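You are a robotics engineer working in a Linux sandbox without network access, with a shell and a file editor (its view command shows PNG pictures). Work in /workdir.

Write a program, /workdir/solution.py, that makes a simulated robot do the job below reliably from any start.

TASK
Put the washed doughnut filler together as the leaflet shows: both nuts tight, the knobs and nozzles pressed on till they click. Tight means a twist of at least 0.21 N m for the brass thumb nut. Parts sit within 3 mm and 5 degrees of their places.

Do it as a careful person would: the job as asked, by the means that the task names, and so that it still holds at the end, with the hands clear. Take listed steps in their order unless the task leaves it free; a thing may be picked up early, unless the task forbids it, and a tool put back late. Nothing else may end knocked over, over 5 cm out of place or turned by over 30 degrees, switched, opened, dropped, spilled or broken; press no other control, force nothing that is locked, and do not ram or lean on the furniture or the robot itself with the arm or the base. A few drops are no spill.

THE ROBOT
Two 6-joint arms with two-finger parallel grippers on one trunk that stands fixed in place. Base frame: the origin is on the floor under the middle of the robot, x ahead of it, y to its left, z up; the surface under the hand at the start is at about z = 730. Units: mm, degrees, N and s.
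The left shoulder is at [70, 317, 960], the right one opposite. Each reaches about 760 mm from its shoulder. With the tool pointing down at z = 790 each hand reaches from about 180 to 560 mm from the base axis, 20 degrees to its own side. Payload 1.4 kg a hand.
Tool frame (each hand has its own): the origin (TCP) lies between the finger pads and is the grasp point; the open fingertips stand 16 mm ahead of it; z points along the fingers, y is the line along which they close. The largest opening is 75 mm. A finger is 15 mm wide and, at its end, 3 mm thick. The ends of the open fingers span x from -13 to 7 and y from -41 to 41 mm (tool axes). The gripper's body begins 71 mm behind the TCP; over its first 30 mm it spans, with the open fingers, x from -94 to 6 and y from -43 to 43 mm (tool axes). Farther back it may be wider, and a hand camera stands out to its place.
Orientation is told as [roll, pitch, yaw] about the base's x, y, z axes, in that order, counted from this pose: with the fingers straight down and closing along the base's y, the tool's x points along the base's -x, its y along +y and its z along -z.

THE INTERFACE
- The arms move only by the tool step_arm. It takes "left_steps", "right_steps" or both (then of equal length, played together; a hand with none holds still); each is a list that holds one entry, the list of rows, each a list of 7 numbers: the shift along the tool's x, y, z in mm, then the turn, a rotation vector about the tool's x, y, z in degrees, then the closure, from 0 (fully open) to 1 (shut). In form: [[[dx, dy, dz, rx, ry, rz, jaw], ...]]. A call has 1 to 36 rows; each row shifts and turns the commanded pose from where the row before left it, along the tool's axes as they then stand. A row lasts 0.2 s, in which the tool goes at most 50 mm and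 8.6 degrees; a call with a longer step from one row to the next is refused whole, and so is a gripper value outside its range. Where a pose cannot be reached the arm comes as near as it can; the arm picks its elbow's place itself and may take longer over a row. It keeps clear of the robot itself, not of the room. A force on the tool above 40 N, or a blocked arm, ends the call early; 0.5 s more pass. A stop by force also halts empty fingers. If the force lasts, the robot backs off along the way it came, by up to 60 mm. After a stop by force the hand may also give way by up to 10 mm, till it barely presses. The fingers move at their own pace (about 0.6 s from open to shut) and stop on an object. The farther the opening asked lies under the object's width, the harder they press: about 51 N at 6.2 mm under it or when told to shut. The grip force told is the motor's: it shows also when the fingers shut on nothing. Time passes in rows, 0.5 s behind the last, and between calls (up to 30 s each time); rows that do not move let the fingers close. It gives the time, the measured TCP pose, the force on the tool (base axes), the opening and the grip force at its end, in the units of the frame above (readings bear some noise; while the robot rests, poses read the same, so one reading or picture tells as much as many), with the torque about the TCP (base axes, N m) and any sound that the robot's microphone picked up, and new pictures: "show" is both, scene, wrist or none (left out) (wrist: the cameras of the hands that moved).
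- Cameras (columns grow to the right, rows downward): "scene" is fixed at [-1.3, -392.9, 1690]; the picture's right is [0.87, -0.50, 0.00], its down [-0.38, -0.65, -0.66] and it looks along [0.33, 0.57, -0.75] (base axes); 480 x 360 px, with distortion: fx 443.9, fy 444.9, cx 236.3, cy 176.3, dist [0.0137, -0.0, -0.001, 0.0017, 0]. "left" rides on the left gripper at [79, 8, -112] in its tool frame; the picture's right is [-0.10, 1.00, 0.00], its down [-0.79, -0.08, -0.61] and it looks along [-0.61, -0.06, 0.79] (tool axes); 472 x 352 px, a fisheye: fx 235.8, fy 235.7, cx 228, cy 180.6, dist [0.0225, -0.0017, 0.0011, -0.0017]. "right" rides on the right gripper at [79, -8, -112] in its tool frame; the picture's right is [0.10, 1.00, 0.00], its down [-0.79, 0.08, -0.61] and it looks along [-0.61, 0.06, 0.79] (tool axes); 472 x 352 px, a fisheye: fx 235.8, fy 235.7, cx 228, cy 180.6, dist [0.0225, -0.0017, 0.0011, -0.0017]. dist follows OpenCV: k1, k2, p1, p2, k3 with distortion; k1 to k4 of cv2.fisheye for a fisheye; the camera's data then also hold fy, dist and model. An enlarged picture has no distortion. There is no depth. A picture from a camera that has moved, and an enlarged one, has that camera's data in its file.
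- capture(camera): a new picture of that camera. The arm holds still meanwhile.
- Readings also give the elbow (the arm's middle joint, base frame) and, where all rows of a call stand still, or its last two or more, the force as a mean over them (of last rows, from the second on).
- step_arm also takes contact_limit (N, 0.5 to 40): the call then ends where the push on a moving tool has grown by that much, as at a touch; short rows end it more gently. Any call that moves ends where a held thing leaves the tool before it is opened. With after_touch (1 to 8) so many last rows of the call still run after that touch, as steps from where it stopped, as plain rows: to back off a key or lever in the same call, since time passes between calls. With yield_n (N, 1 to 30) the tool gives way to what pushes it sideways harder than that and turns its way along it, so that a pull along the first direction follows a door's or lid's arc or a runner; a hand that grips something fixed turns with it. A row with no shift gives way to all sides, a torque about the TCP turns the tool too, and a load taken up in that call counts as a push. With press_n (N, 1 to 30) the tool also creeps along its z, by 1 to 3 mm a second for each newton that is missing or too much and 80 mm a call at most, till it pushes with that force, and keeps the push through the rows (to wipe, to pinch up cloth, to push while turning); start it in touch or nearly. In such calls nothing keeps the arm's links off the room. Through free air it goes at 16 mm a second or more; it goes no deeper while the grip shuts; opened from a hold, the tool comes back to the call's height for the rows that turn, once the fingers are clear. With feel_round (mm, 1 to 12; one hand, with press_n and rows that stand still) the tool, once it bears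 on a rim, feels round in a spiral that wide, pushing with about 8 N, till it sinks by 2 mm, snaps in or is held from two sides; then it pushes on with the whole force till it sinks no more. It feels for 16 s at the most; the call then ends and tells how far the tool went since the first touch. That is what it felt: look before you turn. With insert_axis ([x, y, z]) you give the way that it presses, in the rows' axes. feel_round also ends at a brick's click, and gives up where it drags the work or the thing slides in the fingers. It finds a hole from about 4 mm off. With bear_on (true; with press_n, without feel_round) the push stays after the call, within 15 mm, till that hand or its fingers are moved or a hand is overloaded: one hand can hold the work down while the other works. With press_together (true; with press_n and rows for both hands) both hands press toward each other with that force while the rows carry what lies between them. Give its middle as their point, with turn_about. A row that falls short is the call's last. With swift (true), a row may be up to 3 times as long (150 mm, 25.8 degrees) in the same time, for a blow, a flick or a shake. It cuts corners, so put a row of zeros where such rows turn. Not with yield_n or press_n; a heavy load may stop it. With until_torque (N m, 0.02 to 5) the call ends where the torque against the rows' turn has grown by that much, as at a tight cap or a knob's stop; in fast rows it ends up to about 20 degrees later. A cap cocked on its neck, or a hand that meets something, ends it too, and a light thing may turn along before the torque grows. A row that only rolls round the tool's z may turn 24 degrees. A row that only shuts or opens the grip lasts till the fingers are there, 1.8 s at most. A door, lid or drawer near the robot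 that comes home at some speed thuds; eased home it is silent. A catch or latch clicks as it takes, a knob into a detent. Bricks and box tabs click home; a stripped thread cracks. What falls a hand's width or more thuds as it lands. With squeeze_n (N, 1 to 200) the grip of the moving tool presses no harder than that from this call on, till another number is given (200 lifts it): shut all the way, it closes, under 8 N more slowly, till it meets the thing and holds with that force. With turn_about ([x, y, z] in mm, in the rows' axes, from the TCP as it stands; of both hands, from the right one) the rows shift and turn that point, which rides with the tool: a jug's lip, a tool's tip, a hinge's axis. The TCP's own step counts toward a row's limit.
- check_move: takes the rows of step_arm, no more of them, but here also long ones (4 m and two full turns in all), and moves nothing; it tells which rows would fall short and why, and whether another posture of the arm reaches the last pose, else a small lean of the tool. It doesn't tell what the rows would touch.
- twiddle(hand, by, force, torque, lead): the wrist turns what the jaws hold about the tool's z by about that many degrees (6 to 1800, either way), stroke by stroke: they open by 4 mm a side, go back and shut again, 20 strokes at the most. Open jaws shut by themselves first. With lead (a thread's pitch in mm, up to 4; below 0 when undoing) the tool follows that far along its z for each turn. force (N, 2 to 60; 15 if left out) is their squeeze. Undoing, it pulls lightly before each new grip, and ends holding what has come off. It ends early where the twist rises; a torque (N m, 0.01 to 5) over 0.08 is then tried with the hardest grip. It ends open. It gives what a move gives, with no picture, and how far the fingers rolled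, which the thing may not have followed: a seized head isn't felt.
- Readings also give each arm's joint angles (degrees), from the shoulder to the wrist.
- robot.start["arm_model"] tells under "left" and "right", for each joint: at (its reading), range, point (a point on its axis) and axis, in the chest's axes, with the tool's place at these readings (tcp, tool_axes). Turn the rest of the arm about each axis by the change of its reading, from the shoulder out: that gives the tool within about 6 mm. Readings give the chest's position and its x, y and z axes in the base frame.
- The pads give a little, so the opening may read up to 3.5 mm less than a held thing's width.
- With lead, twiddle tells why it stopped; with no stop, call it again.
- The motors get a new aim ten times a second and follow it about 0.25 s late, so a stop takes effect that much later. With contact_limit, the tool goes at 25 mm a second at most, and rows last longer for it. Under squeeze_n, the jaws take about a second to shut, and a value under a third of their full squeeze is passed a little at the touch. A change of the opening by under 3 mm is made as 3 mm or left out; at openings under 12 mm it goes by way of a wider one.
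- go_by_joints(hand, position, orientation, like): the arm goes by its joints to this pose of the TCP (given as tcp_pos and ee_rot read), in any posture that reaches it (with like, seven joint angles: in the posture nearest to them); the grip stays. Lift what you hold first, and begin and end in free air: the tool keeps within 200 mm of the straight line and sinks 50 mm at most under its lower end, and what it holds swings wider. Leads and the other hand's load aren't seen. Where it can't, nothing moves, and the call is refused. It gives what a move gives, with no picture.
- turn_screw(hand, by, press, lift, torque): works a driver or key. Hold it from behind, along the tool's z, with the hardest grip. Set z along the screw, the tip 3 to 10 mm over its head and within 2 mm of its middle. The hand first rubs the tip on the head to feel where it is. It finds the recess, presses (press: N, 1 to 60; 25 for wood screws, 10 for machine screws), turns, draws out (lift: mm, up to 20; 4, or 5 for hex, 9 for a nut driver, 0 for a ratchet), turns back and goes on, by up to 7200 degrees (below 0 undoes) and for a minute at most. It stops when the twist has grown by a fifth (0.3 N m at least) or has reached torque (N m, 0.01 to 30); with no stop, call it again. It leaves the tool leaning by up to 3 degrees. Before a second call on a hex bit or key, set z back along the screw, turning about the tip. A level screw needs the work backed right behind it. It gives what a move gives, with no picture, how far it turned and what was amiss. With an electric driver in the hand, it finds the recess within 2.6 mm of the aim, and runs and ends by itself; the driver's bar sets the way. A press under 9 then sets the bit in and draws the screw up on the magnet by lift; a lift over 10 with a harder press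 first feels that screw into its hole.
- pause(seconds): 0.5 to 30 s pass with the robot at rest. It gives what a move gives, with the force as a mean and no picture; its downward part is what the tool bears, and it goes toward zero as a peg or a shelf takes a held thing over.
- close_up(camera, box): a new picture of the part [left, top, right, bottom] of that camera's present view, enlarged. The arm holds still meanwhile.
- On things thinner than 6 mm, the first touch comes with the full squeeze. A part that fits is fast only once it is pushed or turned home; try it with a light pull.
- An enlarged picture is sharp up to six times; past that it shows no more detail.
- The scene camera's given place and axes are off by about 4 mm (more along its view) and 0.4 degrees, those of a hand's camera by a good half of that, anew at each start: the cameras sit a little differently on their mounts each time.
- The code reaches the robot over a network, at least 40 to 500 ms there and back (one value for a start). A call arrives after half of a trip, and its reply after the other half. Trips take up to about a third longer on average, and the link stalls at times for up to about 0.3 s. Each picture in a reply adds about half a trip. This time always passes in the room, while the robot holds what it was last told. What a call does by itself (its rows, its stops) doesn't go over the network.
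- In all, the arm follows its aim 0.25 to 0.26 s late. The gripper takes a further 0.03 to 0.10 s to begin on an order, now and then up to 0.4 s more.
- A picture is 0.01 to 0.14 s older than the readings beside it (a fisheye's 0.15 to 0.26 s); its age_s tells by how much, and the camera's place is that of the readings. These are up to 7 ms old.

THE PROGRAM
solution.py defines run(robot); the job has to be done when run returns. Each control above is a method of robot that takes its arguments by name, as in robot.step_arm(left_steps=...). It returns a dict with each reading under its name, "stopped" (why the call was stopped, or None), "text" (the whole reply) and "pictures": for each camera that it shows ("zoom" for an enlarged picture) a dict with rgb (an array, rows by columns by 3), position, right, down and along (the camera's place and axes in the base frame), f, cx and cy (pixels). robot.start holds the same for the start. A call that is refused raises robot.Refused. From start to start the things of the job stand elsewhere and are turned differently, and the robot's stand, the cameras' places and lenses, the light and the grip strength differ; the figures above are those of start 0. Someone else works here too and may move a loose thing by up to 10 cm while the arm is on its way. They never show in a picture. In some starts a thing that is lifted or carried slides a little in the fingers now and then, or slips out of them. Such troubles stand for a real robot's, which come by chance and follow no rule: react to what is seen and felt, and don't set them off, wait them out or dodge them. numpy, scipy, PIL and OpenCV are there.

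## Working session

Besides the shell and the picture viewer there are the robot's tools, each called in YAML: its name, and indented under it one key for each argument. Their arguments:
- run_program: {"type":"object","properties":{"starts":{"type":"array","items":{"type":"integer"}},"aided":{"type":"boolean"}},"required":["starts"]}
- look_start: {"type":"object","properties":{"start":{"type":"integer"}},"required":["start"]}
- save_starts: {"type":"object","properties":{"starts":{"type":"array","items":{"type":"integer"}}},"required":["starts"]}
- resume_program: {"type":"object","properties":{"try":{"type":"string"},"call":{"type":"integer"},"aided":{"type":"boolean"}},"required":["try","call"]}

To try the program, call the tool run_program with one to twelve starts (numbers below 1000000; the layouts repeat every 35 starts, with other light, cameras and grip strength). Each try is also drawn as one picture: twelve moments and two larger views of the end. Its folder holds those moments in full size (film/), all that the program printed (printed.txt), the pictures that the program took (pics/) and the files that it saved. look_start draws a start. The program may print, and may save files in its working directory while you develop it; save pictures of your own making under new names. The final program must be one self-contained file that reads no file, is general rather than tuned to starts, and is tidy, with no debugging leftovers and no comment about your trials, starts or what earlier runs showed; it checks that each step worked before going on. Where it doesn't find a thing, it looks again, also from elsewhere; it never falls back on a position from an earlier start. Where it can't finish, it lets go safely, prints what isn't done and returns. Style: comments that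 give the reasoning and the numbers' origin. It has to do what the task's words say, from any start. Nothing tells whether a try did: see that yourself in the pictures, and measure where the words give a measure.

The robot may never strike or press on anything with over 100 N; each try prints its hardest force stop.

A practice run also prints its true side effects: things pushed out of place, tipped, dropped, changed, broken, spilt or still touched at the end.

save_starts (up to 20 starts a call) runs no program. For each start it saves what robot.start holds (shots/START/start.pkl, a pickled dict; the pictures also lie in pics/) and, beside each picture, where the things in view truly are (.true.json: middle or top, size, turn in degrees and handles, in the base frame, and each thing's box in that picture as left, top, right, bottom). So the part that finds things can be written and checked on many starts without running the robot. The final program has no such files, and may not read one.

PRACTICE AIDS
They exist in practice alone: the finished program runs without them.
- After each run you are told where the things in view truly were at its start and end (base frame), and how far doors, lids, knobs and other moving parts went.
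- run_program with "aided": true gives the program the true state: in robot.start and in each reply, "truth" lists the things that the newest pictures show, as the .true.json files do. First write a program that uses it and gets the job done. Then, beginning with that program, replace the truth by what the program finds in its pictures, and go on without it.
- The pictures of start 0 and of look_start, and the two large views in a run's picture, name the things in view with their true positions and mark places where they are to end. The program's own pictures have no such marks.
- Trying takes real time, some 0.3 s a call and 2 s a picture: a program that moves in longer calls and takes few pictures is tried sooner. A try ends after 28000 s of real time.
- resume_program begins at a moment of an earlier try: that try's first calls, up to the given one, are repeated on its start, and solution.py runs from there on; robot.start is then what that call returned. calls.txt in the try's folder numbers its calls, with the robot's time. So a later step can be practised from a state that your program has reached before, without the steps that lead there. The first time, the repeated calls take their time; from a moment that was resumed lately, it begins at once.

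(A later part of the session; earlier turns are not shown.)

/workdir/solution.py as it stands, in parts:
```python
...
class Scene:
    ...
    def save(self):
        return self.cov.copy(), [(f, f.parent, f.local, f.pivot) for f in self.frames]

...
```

run_program:
  starts: [421,422,423,424,425,426,427,428,429,430]

```text
start 421: the program ran to its end; ended at 1911 s after 998 calls; force stops 0; side effects: none; picture: runs/060_start421/film.png
truly, at the start (base frame, mm): red valve ball middle [467.0, 643.0, 739.0], turned 25.0 degrees; steel barrel middle [617.0, 417.0, 760.0], turned -18.0 degrees; white piston middle [481.0, 581.0, 796.0], turned -89.0 degrees; red valve ball middle [310.0, 324.0, 739.0], turned -107.0 degrees; steel barrel middle [308.0, 380.0, 747.0], turned -179.0 degrees; white piston middle [482.0, 526.0, 796.0], turned -89.0 degrees; red valve ball middle [586.0, 562.0, 739.0], turned -28.0 degrees; steel barrel middle [553.0, 672.0, 760.0], turned 25.0 degrees; white piston middle [483.0, 471.0, 796.0], turned -89.0 degrees; grey clamp plate middle [388.0, -16.0, 760.0], turned -2.0 degrees; red press bar middle [385.0, -83.0, 760.0], turned -2.0 degrees; black knob middle [316.0, 579.0, 762.0], turned -89.0 degrees; white nozzle middle [298.0, 62.0, 750.0], turned -92.0 degrees; black knob middle [317.0, 524.0, 762.0], turned -89.0 degrees; white nozzle middle [300.0, 117.0, 750.0], turned -92.0 degrees; black knob middle [318.0, 469.0, 762.0], turned -89.0 degrees
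truly, at the end (base frame, mm): steel barrel middle [424.0, 275.0, 827.0], turned 13.0 degrees; white piston middle [426.0, 220.0, 861.0], turned -135.0 degrees; steel barrel middle [426.0, 220.0, 827.0], turned -45.0 degrees; white piston middle [425.0, 330.0, 860.0], turned -75.0 degrees; steel barrel middle [426.0, 330.0, 827.0], turned -9.0 degrees; white piston middle [424.0, 275.0, 860.0], turned -30.0 degrees; grey clamp plate middle [425.0, 275.0, 859.0], turned 90.0 degrees; red press bar middle [425.0, 275.0, 902.0], turned -90.0 degrees; black knob middle [425.0, 330.0, 921.0], turned -45.0 degrees; white nozzle middle [353.0, 275.0, 780.0], turned -90.0 degrees; black knob middle [424.0, 275.0, 921.0], turned -30.0 degrees; white nozzle middle [353.0, 330.0, 780.0], turned -90.0 degrees; black knob middle [426.0, 220.0, 921.0], turned -45.0 degrees; white nozzle middle [353.0, 220.0, 780.0], turned -90.0 degrees; brass thumb nut middle [425.0, 173.0, 873.0], turned 127.0 degrees; brass thumb nut middle [425.0, 377.0, 873.0], turned 176.0 degrees
Trying again because the nozzle has slid too far in the fingers.
The filler is put together.

start 422: the program ran to its end; ended at 1918 s after 1020 calls; force stops 0; side effects: none; picture: runs/060_start422/film.png
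truly, at the start (base frame, mm): red valve ball middle [580.0, 451.0, 739.0], turned 5.0 degrees; steel barrel middle [303.0, 421.0, 760.0], turned 76.0 degrees; white piston middle [497.0, 576.0, 796.0], turned -91.0 degrees; red valve ball middle [415.0, 649.0, 739.0], turned 39.0 degrees; steel barrel middle [604.0, 551.0, 760.0], turned -34.0 degrees; white piston middle [496.0, 521.0, 796.0], turned -91.0 degrees; red valve ball middle [561.0, 358.0, 739.0], turned 79.0 degrees; steel barrel middle [291.0, 282.0, 760.0], turned -83.0 degrees; white piston middle [495.0, 466.0, 796.0], turned -91.0 degrees; grey clamp plate middle [397.0, -56.0, 760.0], turned -11.0 degrees; red press bar middle [384.0, -123.0, 760.0], turned -11.0 degrees; black knob middle [332.0, 580.0, 763.0], turned -91.0 degrees; white nozzle middle [320.0, 34.0, 750.0], turned -101.0 degrees; black knob middle [331.0, 525.0, 762.0], turned -91.0 degrees; white nozzle middle [330.0, 88.0, 750.0], turned -101.0 degrees; black knob middle [330.0, 470.0, 762.0], turned -91.0 degrees
truly, at the end (base frame, mm): steel barrel middle [424.0, 330.0, 827.0], turned 75.0 degrees; white piston middle [424.0, 220.0, 861.0], turned -90.0 degrees; steel barrel middle [425.0, 220.0, 827.0], turned -36.0 degrees; white piston middle [424.0, 330.0, 860.0], turned -16.0 degrees; steel barrel middle [424.0, 275.0, 827.0], turned -8.0 degrees; white piston middle [424.0, 275.0, 861.0], turned -60.0 degrees; grey clamp plate middle [425.0, 276.0, 859.0], turned 90.0 degrees; red press bar middle [425.0, 275.0, 902.0], turned -90.0 degrees; black knob middle [424.0, 275.0, 921.0], turned -75.0 degrees; white nozzle middle [353.0, 220.0, 780.0], turned -89.0 degrees; black knob middle [424.0, 220.0, 921.0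], turned -75.0 degrees; white nozzle middle [353.0, 330.0, 780.0], turned -89.0 degrees; black knob middle [424.0, 330.0, 921.0], turned 0.0 degrees; white nozzle middle [353.0, 275.0, 780.0], turned -90.0 degrees; brass thumb nut middle [425.0, 377.0, 873.0], turned 23.0 degrees; brass thumb nut middle [425.0, 173.0, 873.0], turned 171.0 degrees
Trying again because the arm did not get where it was sent.
The filler is put together.

start 423: the program ran to its end; ended at 1878 s after 1049 calls; force stops 0; side effects: none; picture: runs/060_start423/film.png
truly, at the start (base frame, mm): red valve ball middle [385.0, 658.0, 739.0], turned -14.0 degrees; steel barrel middle [282.0, 601.0, 760.0], turned 58.0 degrees; white piston middle [578.0, 582.0, 796.0], turned -87.0 degrees; red valve ball middle [664.0, 591.0, 739.0], turned 45.0 degrees; steel barrel middle [413.0, 385.0, 760.0], turned -10.0 degrees; white piston middle [581.0, 528.0, 796.0], turned -87.0 degrees; red valve ball middle [289.0, 347.0, 739.0], turned 117.0 degrees; steel barrel middle [544.0, 683.0, 760.0], turned -29.0 degrees; white piston middle [584.0, 473.0, 796.0], turned -87.0 degrees; grey clamp plate middle [422.0, -72.0, 760.0], turned -5.0 degrees; red press bar middle [416.0, -140.0, 760.0], turned -5.0 degrees; black knob middle [413.0, 573.0, 763.0], turned -87.0 degrees; white nozzle middle [334.0, 9.0, 750.0], turned -95.0 degrees; black knob middle [416.0, 518.0, 762.0], turned -87.0 degrees; white nozzle middle [339.0, 64.0, 750.0], turned -95.0 degrees; black knob middle [419.0, 463.0, 762.0], turned -87.0 degrees
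truly, at the end (base frame, mm): steel barrel middle [474.0, 275.0, 827.0], turned 73.0 degrees; white piston middle [474.0, 275.0, 860.0], turned -91.0 degrees; steel barrel middle [474.0, 330.0, 827.0], turned -40.0 degrees; white piston middle [474.0, 330.0, 860.0], turned 120.0 degrees; steel barrel middle [475.0, 220.0, 827.0], turned -60.0 degrees; white piston middle [475.0, 220.0, 861.0], turned -134.0 degrees; grey clamp plate middle [475.0, 275.0, 859.0], turned -90.0 degrees; red press bar middle [474.0, 276.0, 902.0], turned -89.0 degrees; black knob middle [474.0, 275.0, 921.0], turned -30.0 degrees; white nozzle middle [403.0, 220.0, 780.0], turned -90.0 degrees; black knob middle [474.0, 330.0, 921.0], turned -30.0 degrees; white nozzle middle [403.0, 330.0, 780.0], turned -90.0 degrees; black knob middle [475.0, 220.0, 921.0], turned -90.0 degrees; white nozzle middle [403.0, 275.0, 780.0], turned -90.0 degrees; brass thumb nut middle [475.0, 377.0, 873.0], turned -125.0 degrees; brass thumb nut middle [475.0, 173.0, 873.0], turned 26.0 degrees
The filler is put together.

start 424: the program ran to its end; ended at 1983 s after 937 calls; force stops 0; side effects: none; picture: runs/060_start424/film.png
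truly, at the start (base frame, mm): red valve ball middle [497.0, 622.0, 739.0], turned 110.0 degrees; steel barrel middle [540.0, 481.0, 760.0], turned 145.0 degrees; white piston middle [482.0, 545.0, 796.0], turned -92.0 degrees; red valve ball middle [304.0, 204.0, 739.0], turned 5.0 degrees; steel barrel middle [557.0, 354.0, 760.0], turned 45.0 degrees; white piston middle [481.0, 490.0, 796.0], turned -92.0 degrees; red valve ball middle [324.0, 617.0, 739.0], turned 177.0 degrees; steel barrel middle [232.0, 350.0, 760.0], turned 117.0 degrees; white piston middle [479.0, 435.0, 796.0], turned -92.0 degrees; grey clamp plate middle [372.0, -106.0, 760.0], turned 8.0 degrees; red press bar middle [382.0, -173.0, 760.0], turned 8.0 degrees; black knob middle [317.0, 550.0, 763.0], turned -92.0 degrees; white nozzle middle [269.0, -46.0, 750.0], turned -82.0 degrees; black knob middle [316.0, 495.0, 762.0], turned -92.0 degrees; white nozzle middle [261.0, 8.0, 750.0], turned -82.0 degrees; black knob middle [314.0, 440.0, 762.0], turned -92.0 degrees
truly, at the end (base frame, mm): steel barrel middle [374.0, 280.0, 827.0], turned 85.0 degrees; white piston middle [374.0, 170.0, 861.0], turned -150.0 degrees; steel barrel middle [375.0, 170.0, 827.0], turned 90.0 degrees; white piston middle [374.0, 225.0, 860.0], turned -88.0 degrees; steel barrel middle [374.0, 225.0, 827.0], turned -167.0 degrees; white piston middle [375.0, 280.0, 860.0], turned -73.0 degrees; grey clamp plate middle [374.0, 225.0, 859.0], turned -90.0 degrees; red press bar middle [375.0, 225.0, 902.0], turned -90.0 degrees; black knob middle [374.0, 170.0, 921.0], turned -74.0 degrees; white nozzle middle [303.0, 280.0, 780.0], turned -90.0 degrees; black knob middle [375.0, 280.0, 921.0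], turned -60.0 degrees; white nozzle middle [303.0, 170.0, 780.0], turned -90.0 degrees; black knob middle [374.0, 225.0, 921.0], turned -75.0 degrees; white nozzle middle [303.0, 225.0, 780.0], turned -90.0 degrees; brass thumb nut middle [375.0, 123.0, 873.0], turned 5.0 degrees; brass thumb nut middle [375.0, 327.0, 873.0], turned 150.0 degrees
The filler is put together.

start 425: the program ran to its end; ended at 1982 s after 1011 calls; force stops 0; side effects: none; picture: runs/060_start425/film.png
truly, at the start (base frame, mm): red valve ball middle [272.0, 668.0, 739.0], turned -127.0 degrees; white piston middle [520.0, 585.0, 796.0], turned -90.0 degrees; red valve ball middle [252.0, 505.0, 739.0], turned -47.0 degrees; steel barrel middle [383.0, 429.0, 761.0], turned 65.0 degrees; white piston middle [520.0, 530.0, 796.0], turned -90.0 degrees; red valve ball middle [306.0, 320.0, 739.0], turned 94.0 degrees; white piston middle [520.0, 475.0, 796.0], turned -90.0 degrees; grey clamp plate middle [396.0, -67.0, 760.0], turned -5.0 degrees; red press bar middle [390.0, -134.0, 760.0], turned -5.0 degrees; black knob middle [355.0, 585.0, 763.0], turned -90.0 degrees; white nozzle middle [309.0, 15.0, 750.0], turned -95.0 degrees; black knob middle [355.0, 530.0, 762.0], turned -90.0 degrees; white nozzle middle [314.0, 70.0, 750.0], turned -95.0 degrees; black knob middle [355.0, 475.0, 762.0], turned -90.0 degrees; white nozzle middle [448.0, 58.0, 750.0], turned -95.0 degrees; brass thumb nut middle [543.0, 134.0, 738.0], turned -156.0 degrees
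truly, at the end (base frame, mm): steel barrel middle [425.0, 220.0, 827.0], turned 56.0 degrees; white piston middle [425.0, 220.0, 861.0], turned -75.0 degrees; steel barrel middle [425.0, 330.0, 827.0], turned -30.0 degrees; white piston middle [425.0, 330.0, 860.0], turned -44.0 degrees; steel barrel middle [425.0, 274.0, 827.0], turned -78.0 degrees; white piston middle [425.0, 274.0, 860.0], turned -134.0 degrees; grey clamp plate middle [425.0, 275.0, 859.0], turned 90.0 degrees; red press bar middle [425.0, 275.0, 902.0], turned -90.0 degrees; black knob middle [425.0, 274.0, 921.0], turned -75.0 degrees; white nozzle middle [353.0, 330.0, 780.0], turned -90.0 degrees; black knob middle [425.0, 330.0, 921.0], turned 0.0 degrees; white nozzle middle [353.0, 220.0, 780.0], turned -89.0 degrees; black knob middle [425.0, 220.0, 921.0], turned -30.0 degrees; white nozzle middle [353.0, 275.0, 780.0], turned -90.0 degrees; brass thumb nut middle [425.0, 173.0, 873.0], turned -155.0 degrees; brass thumb nut middle [425.0, 377.0, 873.0], turned 148.0 degrees
Trying again because the barrel does not go in.
The filler is put together.

start 426: the program ran to its end; ended at 1745 s after 897 calls; force stops 0; side effects: none; picture: runs/060_start426/film.png
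truly, at the start (base frame, mm): red valve ball middle [307.0, 415.0, 739.0], turned -102.0 degrees; steel barrel middle [260.0, 313.0, 760.0], turned 135.0 degrees; white piston middle [520.0, 585.0, 796.0], turned -90.0 degrees; red valve ball middle [374.0, 347.0, 739.0], turned -147.0 degrees; steel barrel middle [334.0, 253.0, 760.0], turned 120.0 degrees; white piston middle [520.0, 530.0, 796.0], turned -90.0 degrees; red valve ball middle [247.0, 464.0, 739.0], turned -54.0 degrees; steel barrel middle [591.0, 494.0, 760.0], turned -51.0 degrees; white piston middle [520.0, 475.0, 796.0], turned -90.0 degrees; grey clamp plate middle [482.0, -37.0, 760.0], turned 12.0 degrees; red press bar middle [496.0, -103.0, 760.0], turned 12.0 degrees; black knob middle [355.0, 585.0, 763.0], turned -90.0 degrees; white nozzle middle [375.0, 16.0, 750.0], turned -78.0 degrees; black knob middle [355.0, 530.0, 762.0], turned -90.0 degrees; white nozzle middle [364.0, 70.0, 750.0], turned -78.0 degrees; black knob middle [355.0, 475.0, 762.0], turned -90.0 degrees
truly, at the end (base frame, mm): steel barrel middle [424.0, 330.0, 827.0], turned -150.0 degrees; white piston middle [424.0, 220.0, 861.0], turned -165.0 degrees; steel barrel middle [424.0, 275.0, 827.0], turned -166.0 degrees; white piston middle [424.0, 330.0, 860.0], turned -119.0 degrees; steel barrel middle [424.0, 220.0, 827.0], turned -35.0 degrees; white piston middle [424.0, 274.0, 860.0], turned 89.0 degrees; grey clamp plate middle [424.0, 275.0, 859.0], turned -90.0 degrees; red press bar middle [424.0, 275.0, 902.0], turned -90.0 degrees; black knob middle [424.0, 330.0, 921.0], turned -60.0 degrees; white nozzle middle [353.0, 275.0, 780.0], turned -90.0 degrees; black knob middle [424.0, 274.0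, 921.0], turned -60.0 degrees; white nozzle middle [353.0, 330.0, 780.0], turned -90.0 degrees; black knob middle [424.0, 220.0, 921.0], turned -60.0 degrees; white nozzle middle [353.0, 220.0, 780.0], turned -90.0 degrees; brass thumb nut middle [425.0, 377.0, 873.0], turned 142.0 degrees; brass thumb nut middle [425.0, 173.0, 873.0], turned 53.0 degrees
Trying again because the piston sticks on its way in.
The filler is put together.

start 427: the program ran to its end; ended at 1938 s after 1048 calls; force stops 0; side effects: none; picture: runs/060_start427/film.png
truly, at the start (base frame, mm): red valve ball middle [360.0, 233.0, 739.0], turned -17.0 degrees; steel barrel middle [347.0, 302.0, 760.0], turned 48.0 degrees; white piston middle [563.0, 505.0, 796.0], turned -104.0 degrees; red valve ball middle [320.0, 211.0, 739.0], turned -47.0 degrees; steel barrel middle [665.0, 452.0, 748.0], turned -105.0 degrees; white piston middle [550.0, 452.0, 796.0], turned -104.0 degrees; red valve ball middle [249.0, 396.0, 739.0], turned 85.0 degrees; steel barrel middle [610.0, 168.0, 760.0], turned 7.0 degrees; white piston middle [537.0, 398.0, 796.0], turned -104.0 degrees; grey clamp plate middle [419.0, -81.0, 760.0], turned -1.0 degrees; red press bar middle [417.0, -149.0, 760.0], turned -1.0 degrees; black knob middle [403.0, 545.0, 763.0], turned -104.0 degrees; white nozzle middle [326.0, -6.0, 750.0], turned -91.0 degrees; black knob middle [390.0, 492.0, 762.0], turned -104.0 degrees; white nozzle middle [327.0, 49.0, 750.0], turned -91.0 degrees; black knob middle [377.0, 439.0, 762.0], turned -104.0 degrees
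truly, at the end (base frame, mm): steel barrel middle [424.0, 225.0, 827.0], turned -45.0 degrees; white piston middle [424.0, 170.0, 860.0], turned -119.0 degrees; steel barrel middle [426.0, 280.0, 827.0], turned -81.0 degrees; white piston middle [426.0, 280.0, 860.0], turned -135.0 degrees; steel barrel middle [425.0, 170.0, 827.0], turned -33.0 degrees; white piston middle [424.0, 225.0, 861.0], turned -91.0 degrees; grey clamp plate middle [425.0, 225.0, 859.0], turned -90.0 degrees; red press bar middle [425.0, 225.0, 902.0], turned -91.0 degrees; black knob middle [424.0, 170.0, 921.0], turned -75.0 degrees; white nozzle middle [353.0, 280.0, 780.0], turned -90.0 degrees; black knob middle [424.0, 225.0, 921.0], turned -60.0 degrees; white nozzle middle [353.0, 170.0, 780.0], turned -90.0 degrees; black knob middle [426.0, 280.0, 921.0], turned -60.0 degrees; white nozzle middle [353.0, 225.0, 779.0], turned -90.0 degrees; brass thumb nut middle [425.0, 327.0, 873.0], turned 1.0 degrees; brass thumb nut middle [425.0, 123.0, 873.0], turned 129.0 degrees
Trying again because the barrel slipped out of the fingers.
Trying again because the nut slipped out of the fingers.
Trying again because the nut slipped out of the fingers.
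The filler is put together.

start 428: the program ran to its end; ended at 1770 s after 907 calls; force stops 0; side effects: none; picture: runs/060_start428/film.png
truly, at the start (base frame, mm): red valve ball middle [351.0, 617.0, 739.0], turned 5.0 degrees; steel barrel middle [176.0, 563.0, 760.0], turned 98.0 degrees; white piston middle [470.0, 535.0, 796.0], turned -90.0 degrees; red valve ball middle [219.0, 338.0, 739.0], turned 30.0 degrees; steel barrel middle [536.0, 360.0, 760.0], turned -101.0 degrees; white piston middle [470.0, 480.0, 796.0], turned -90.0 degrees; red valve ball middle [181.0, 515.0, 739.0], turned 127.0 degrees; steel barrel middle [287.0, 239.0, 760.0], turned 30.0 degrees; white piston middle [470.0, 425.0, 796.0], turned -90.0 degrees; grey clamp plate middle [341.0, -108.0, 760.0], turned -1.0 degrees; red press bar middle [340.0, -176.0, 760.0], turned -1.0 degrees; black knob middle [305.0, 535.0, 763.0], turned -90.0 degrees; white nozzle middle [249.0, -33.0, 750.0], turned -91.0 degrees; black knob middle [305.0, 480.0, 762.0], turned -90.0 degrees; white nozzle middle [249.0, 22.0, 750.0], turned -91.0 degrees; black knob middle [305.0, 425.0, 762.0], turned -90.0 degrees
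truly, at the end (base frame, mm): steel barrel middle [374.0, 280.0, 827.0], turned 99.0 degrees; white piston middle [374.0, 225.0, 860.0], turned 165.0 degrees; steel barrel middle [374.0, 170.0, 827.0], turned -145.0 degrees; white piston middle [375.0, 280.0, 860.0], turned 166.0 degrees; steel barrel middle [374.0, 225.0, 827.0], turned 30.0 degrees; white piston middle [374.0, 170.0, 861.0], turned 180.0 degrees; grey clamp plate middle [374.0, 225.0, 859.0], turned 90.0 degrees; red press bar middle [374.0, 225.0, 902.0], turned -91.0 degrees; black knob middle [374.0, 170.0, 921.0], turned 134.0 degrees; white nozzle middle [303.0, 280.0, 780.0], turned -90.0 degrees; black knob middle [374.0, 225.0, 921.0], turned -60.0 degrees; white nozzle middle [303.0, 170.0, 781.0], turned -89.0 degrees; black knob middle [375.0, 280.0, 921.0], turned -15.0 degrees; white nozzle middle [303.0, 225.0, 780.0], turned -90.0 degrees; brass thumb nut middle [375.0, 123.0, 873.0], turned 114.0 degrees; brass thumb nut middle [375.0, 327.0, 873.0], turned 142.0 degrees
The filler is put together.

start 429: the program ran to its end; ended at 1409 s after 890 calls; force stops 0; side effects: none; picture: runs/060_start429/film.png
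truly, at the start (base frame, mm): red valve ball middle [348.0, 436.0, 739.0], turned -8.0 degrees; steel barrel middle [336.0, 306.0, 760.0], turned 28.0 degrees; white piston middle [513.0, 598.0, 796.0], turned -86.0 degrees; red valve ball middle [488.0, 439.0, 739.0], turned 38.0 degrees; steel barrel middle [288.0, 371.0, 760.0], turned 170.0 degrees; white piston middle [516.0, 544.0, 796.0], turned -86.0 degrees; red valve ball middle [284.0, 280.0, 739.0], turned -53.0 degrees; steel barrel middle [612.0, 451.0, 760.0], turned -40.0 degrees; white piston middle [520.0, 489.0, 796.0], turned -86.0 degrees; grey clamp plate middle [465.0, -35.0, 760.0], turned -1.0 degrees; red press bar middle [464.0, -103.0, 760.0], turned -1.0 degrees; black knob middle [348.0, 588.0, 763.0], turned -86.0 degrees; white nozzle middle [373.0, 40.0, 750.0], turned -91.0 degrees; black knob middle [352.0, 533.0, 762.0], turned -86.0 degrees; white nozzle middle [374.0, 95.0, 750.0], turned -91.0 degrees; black knob middle [355.0, 478.0, 762.0], turned -86.0 degrees
truly, at the end (base frame, mm): steel barrel middle [424.0, 330.0, 827.0], turned 104.0 degrees; white piston middle [425.0, 220.0, 861.0], turned -165.0 degrees; steel barrel middle [425.0, 275.0, 827.0], turned -115.0 degrees; white piston middle [424.0, 330.0, 860.0], turned 180.0 degrees; steel barrel middle [425.0, 220.0, 827.0], turned -56.0 degrees; white piston middle [425.0, 275.0, 860.0], turned 89.0 degrees; grey clamp plate middle [425.0, 275.0, 859.0], turned -90.0 degrees; red press bar middle [425.0, 275.0, 902.0], turned -90.0 degrees; black knob middle [425.0, 275.0, 921.0], turned -75.0 degrees; white nozzle middle [353.0, 275.0, 780.0], turned -90.0 degrees; black knob middle [424.0, 330.0, 921.0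], turned 0.0 degrees; white nozzle middle [353.0, 330.0, 780.0], turned -90.0 degrees; black knob middle [425.0, 220.0, 921.0], turned -60.0 degrees; white nozzle middle [353.0, 220.0, 780.0], turned -90.0 degrees; brass thumb nut middle [425.0, 377.0, 873.0], turned -43.0 degrees; brass thumb nut middle [425.0, 173.0, 873.0], turned 152.0 degrees
The filler is put together.

start 430: the program ran to its end; ended at 1973 s after 1056 calls; force stops 0; side effects: none; picture: runs/060_start430/film.png
truly, at the start (base frame, mm): red valve ball middle [358.0, 683.0, 739.0], turned -47.0 degrees; steel barrel middle [424.0, 411.0, 766.0], turned 70.0 degrees; white piston middle [425.0, 566.0, 796.0], turned -94.0 degrees; red valve ball middle [259.0, 257.0, 739.0], turned -178.0 degrees; steel barrel middle [483.0, 443.0, 760.0], turned -24.0 degrees; white piston middle [422.0, 511.0, 796.0], turned -94.0 degrees; red valve ball middle [557.0, 521.0, 739.0], turned 160.0 degrees; steel barrel middle [270.0, 168.0, 760.0], turned 123.0 degrees; white piston middle [418.0, 456.0, 796.0], turned -94.0 degrees; grey clamp plate middle [323.0, -38.0, 760.0], turned -5.0 degrees; red press bar middle [317.0, -106.0, 760.0], turned -5.0 degrees; black knob middle [261.0, 577.0, 763.0], turned -94.0 degrees; white nozzle middle [236.0, 44.0, 750.0], turned -95.0 degrees; black knob middle [257.0, 522.0, 762.0], turned -94.0 degrees; white nozzle middle [241.0, 99.0, 750.0], turned -95.0 degrees; black knob middle [253.0, 467.0, 762.0], turned -94.0 degrees
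truly, at the end (base frame, mm): steel barrel middle [374.0, 220.0, 827.0], turned -78.0 degrees; white piston middle [374.0, 220.0, 861.0], turned -60.0 degrees; steel barrel middle [375.0, 330.0, 827.0], turned -24.0 degrees; white piston middle [374.0, 275.0, 860.0], turned -45.0 degrees; steel barrel middle [374.0, 275.0, 827.0], turned -164.0 degrees; white piston middle [374.0, 330.0, 860.0], turned -46.0 degrees; grey clamp plate middle [375.0, 275.0, 859.0], turned 90.0 degrees; red press bar middle [374.0, 275.0, 902.0], turned 90.0 degrees; black knob middle [374.0, 220.0, 921.0], turned -45.0 degrees; white nozzle middle [303.0, 220.0, 780.0], turned 90.0 degrees; black knob middle [374.0, 330.0, 921.0], turned -60.0 degrees; white nozzle middle [303.0, 332.0, 780.0], turned -93.0 degrees; black knob middle [374.0, 275.0, 921.0], turned -75.0 degrees; white nozzle middle [303.0, 275.0, 780.0], turned -90.0 degrees; brass thumb nut middle [375.0, 173.0, 873.0], turned 145.0 degrees; brass thumb nut middle [375.0, 377.0, 873.0], turned -156.0 degrees
Trying again because the nozzle slipped out of the fingers.
Trying again because the nozzle slipped out of the fingers.
The filler is put together.
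```

```bash
cd /workdir; cmp solution.py tmp/solution_059.py && cmp solution.py runs/060_start430/solution.py && echo same; ls runs/060_start430/film; ls runs/060_start430/pics | sort -n | tail -24; python - <<'E'
from PIL import Image
import glob
ims=[]
for s in range(421,431):
    im=Image.open(f'runs/060_start{s}/film.png'); print(im.size)
E
```

```text
same
00_0s.png
01_53s.png
02_132s.png
03_194s.png
04_300s.png
05_466s.png
06_717s.png
07_931s.png
08_1148s.png
09_1341s.png
10_1659s.png
11_1973s.png
1084_left.json
1084_left.png
1085_zoom.json
1085_zoom.png
1086_zoom.json
1086_zoom.png
1093_left.json
1093_left.png
1094_zoom.json
1094_zoom.png
1096_zoom.json
1096_zoom.png
1104_zoom.json
1104_zoom.png
1108_left.json
1108_left.png
1109_zoom.json
1109_zoom.png
1112_left.json
1112_left.png
1119_left.json
1119_left.png
1120_zoom.json
1120_zoom.png
(1280, 1000)
(1280, 1000)
(1280, 1000)
(1280, 1000)
(1280, 1000)
(1280, 1000)
(1280, 1000)
(1280, 1000)
(1280, 1000)
(1280, 1000)
```

View /workdir/runs/060_start430/film.png

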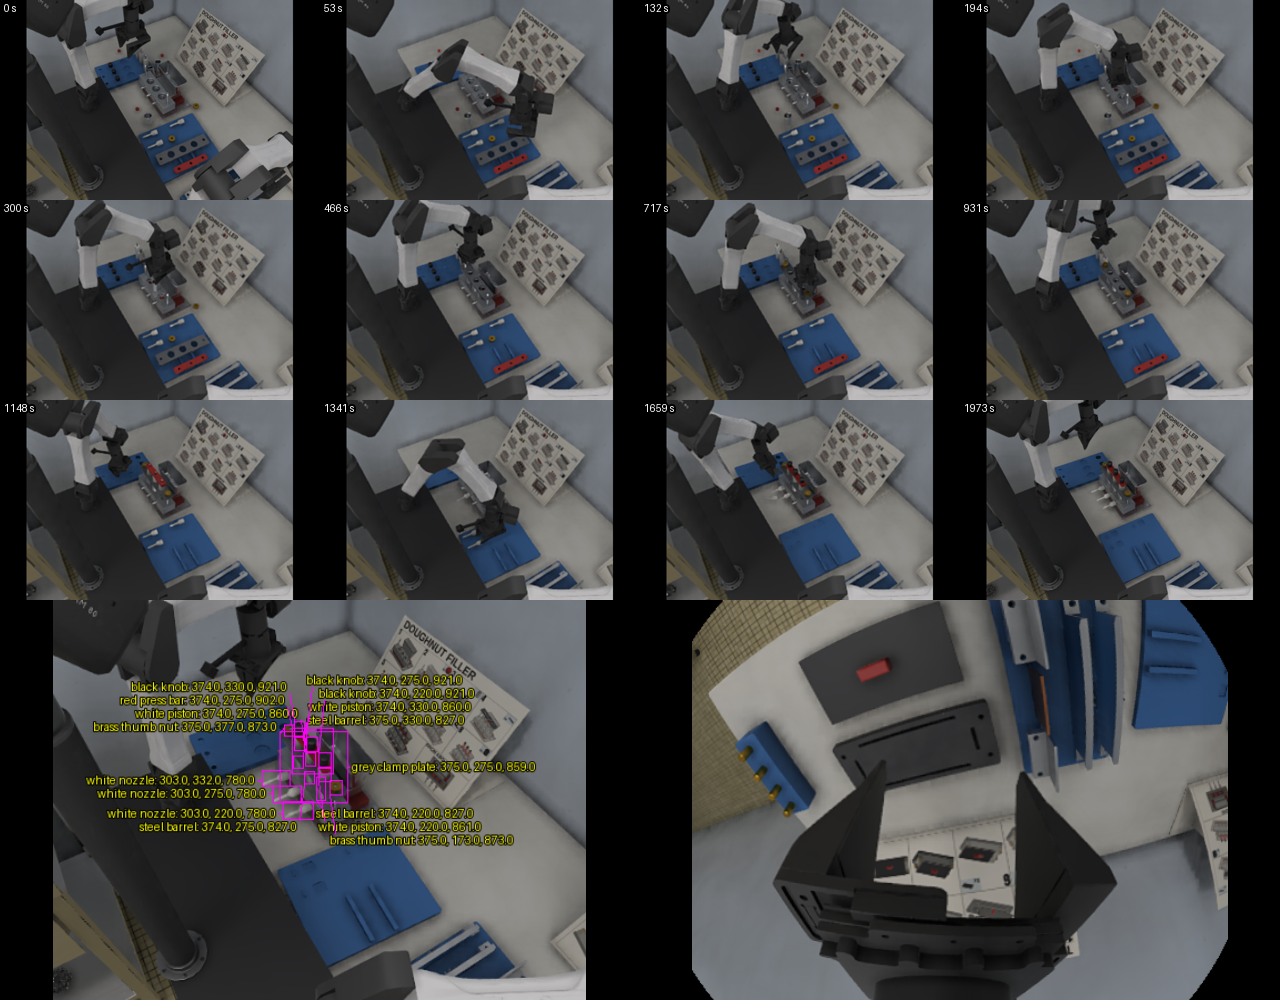

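```bash
cd /workdir; python - <<'E'
from PIL import Image, ImageDraw
import glob,os
def last(s,n):
    fs=sorted(glob.glob(f'runs/060_start{s}/pics/*.png'),key=lambda f:int(os.path.basename(f).split('_')[0]))
    return fs[-n:]
fs=last(430,12)
sheet=Image.new('RGB',(1600,900))
for i,f in enumerate(fs):
    im=Image.open(f).convert('RGB'); im.thumbnail((400,300)); ImageDraw.Draw(im).text((3,3),os.path.basename(f),fill='yellow'); sheet.paste(im,(i%4*400,i//4*300))
sheet.save('tmp/end430.png')
sheet=Image.new('RGB',(1600,1200))
for i,s in enumerate(range(421,431)):
    f=sorted(glob.glob(f'runs/060_start{s}/film/*.png'))[-1]
    im=Image.open(f).convert('RGB'); w,h=im.size
    im=im.crop((int(.3*w),int(.12*h),int(.72*w),int(.68*h))).resize((400,400),Image.BICUBIC); ImageDraw.Draw(im).text((3,3),str(s),fill='yellow'); sheet.paste(im,(i%4*400,i//4*400))
sheet.save('tmp/ends.png')
E
grep -n -i "dev\b\|debug\|start [0-9]\|trial\|run 0\|TODO\|open(" solution.py | head; grep -n "^import\|^from" solution.py
```

```text
5:from pictures: the outlines of known shapes are fitted to their edges, which also calibrates the
9:import contextlib
10:import copy
11:import functools
12:import itertools
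14:import cv2
15:import numpy as np
16:from scipy.spatial.transform import Rotation
```

View /workdir/tmp/end430.png

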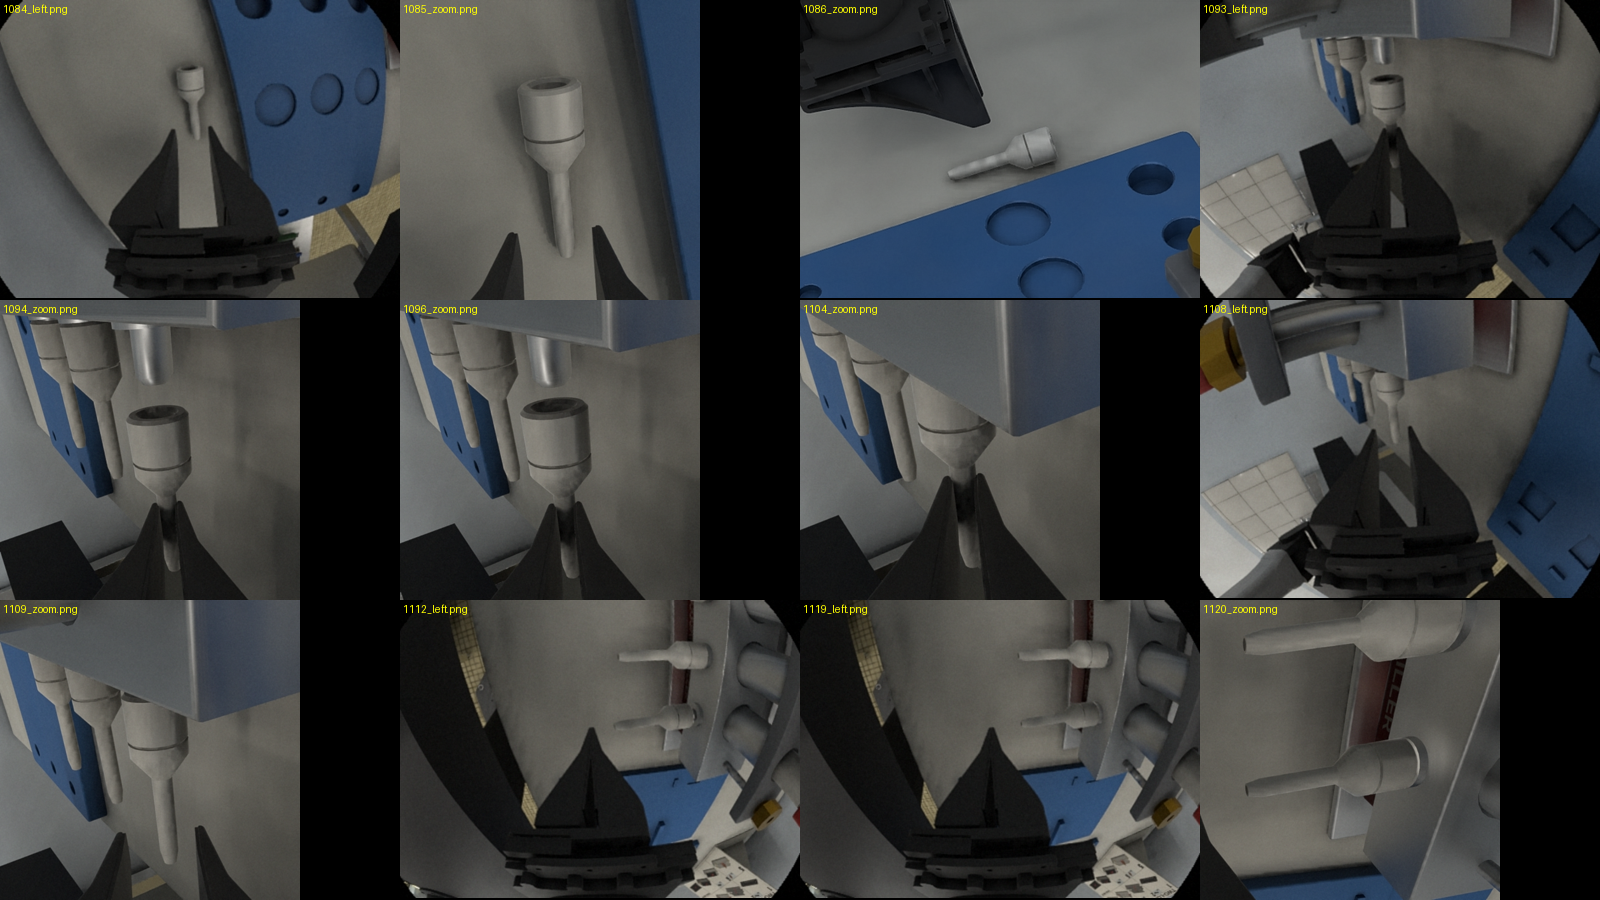

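View /workdir/tmp/ends.png

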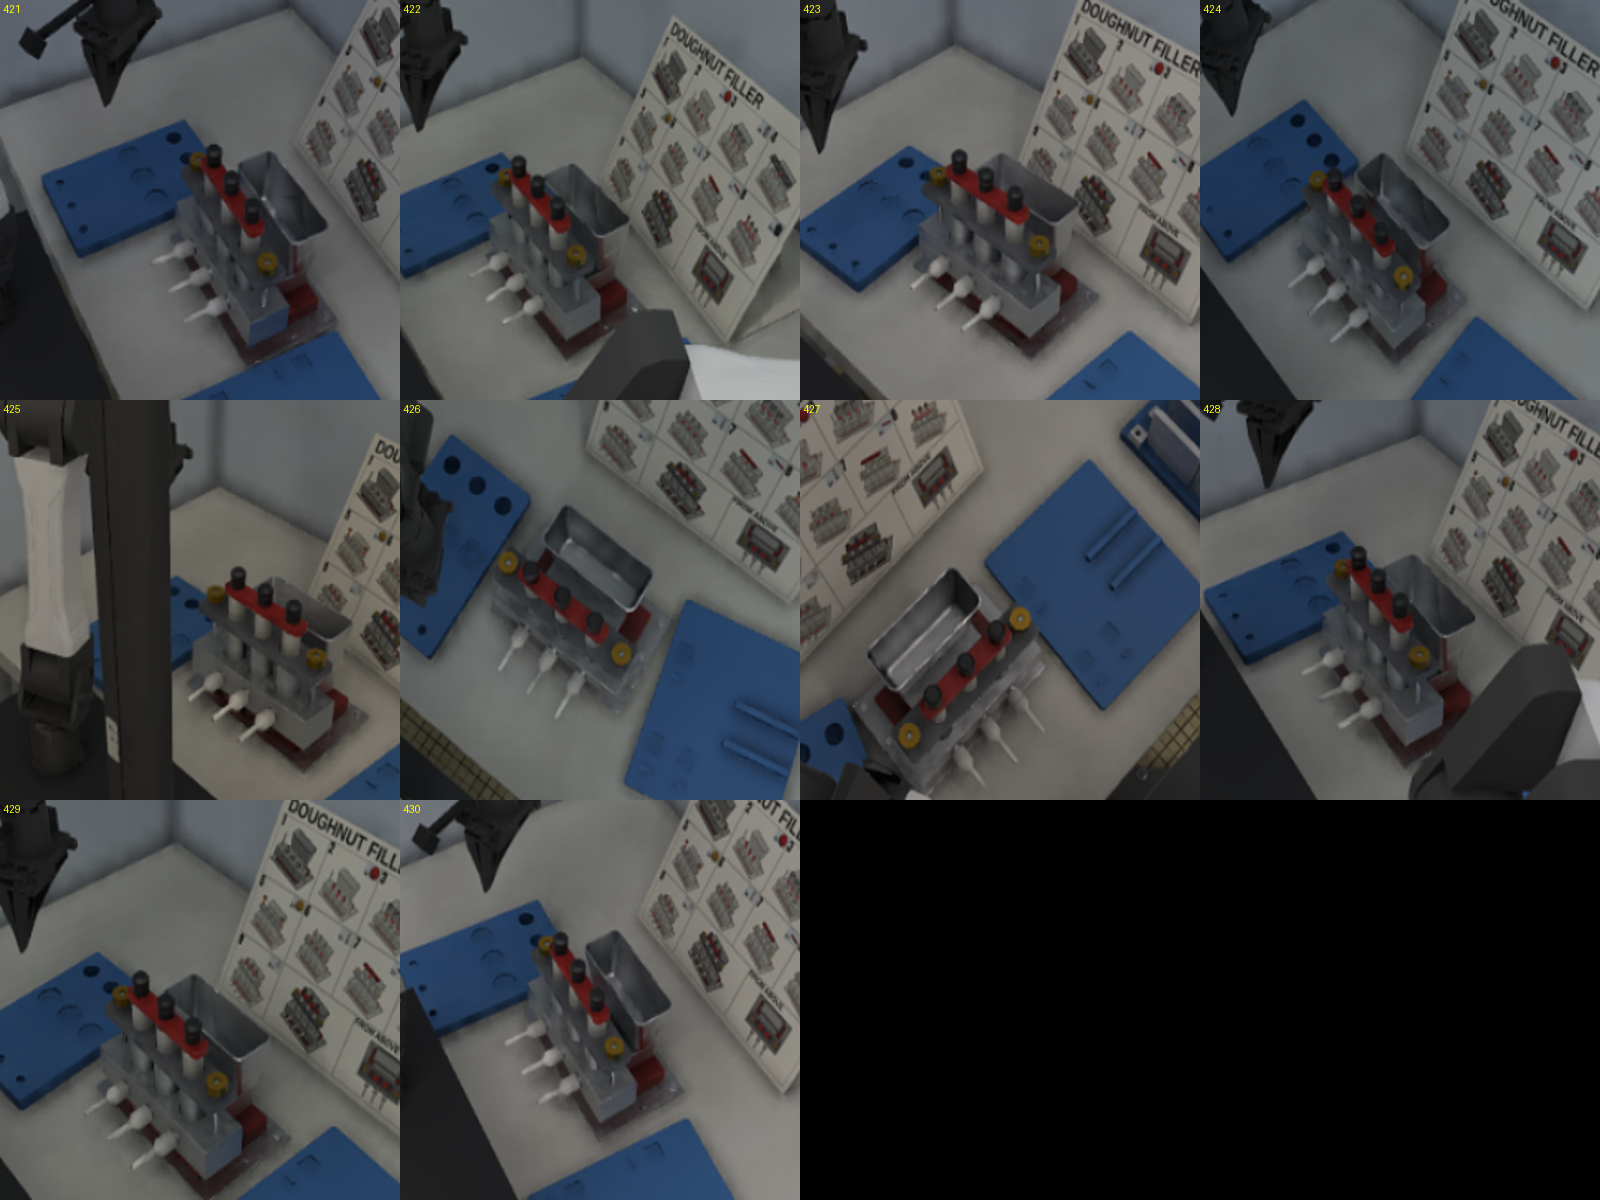

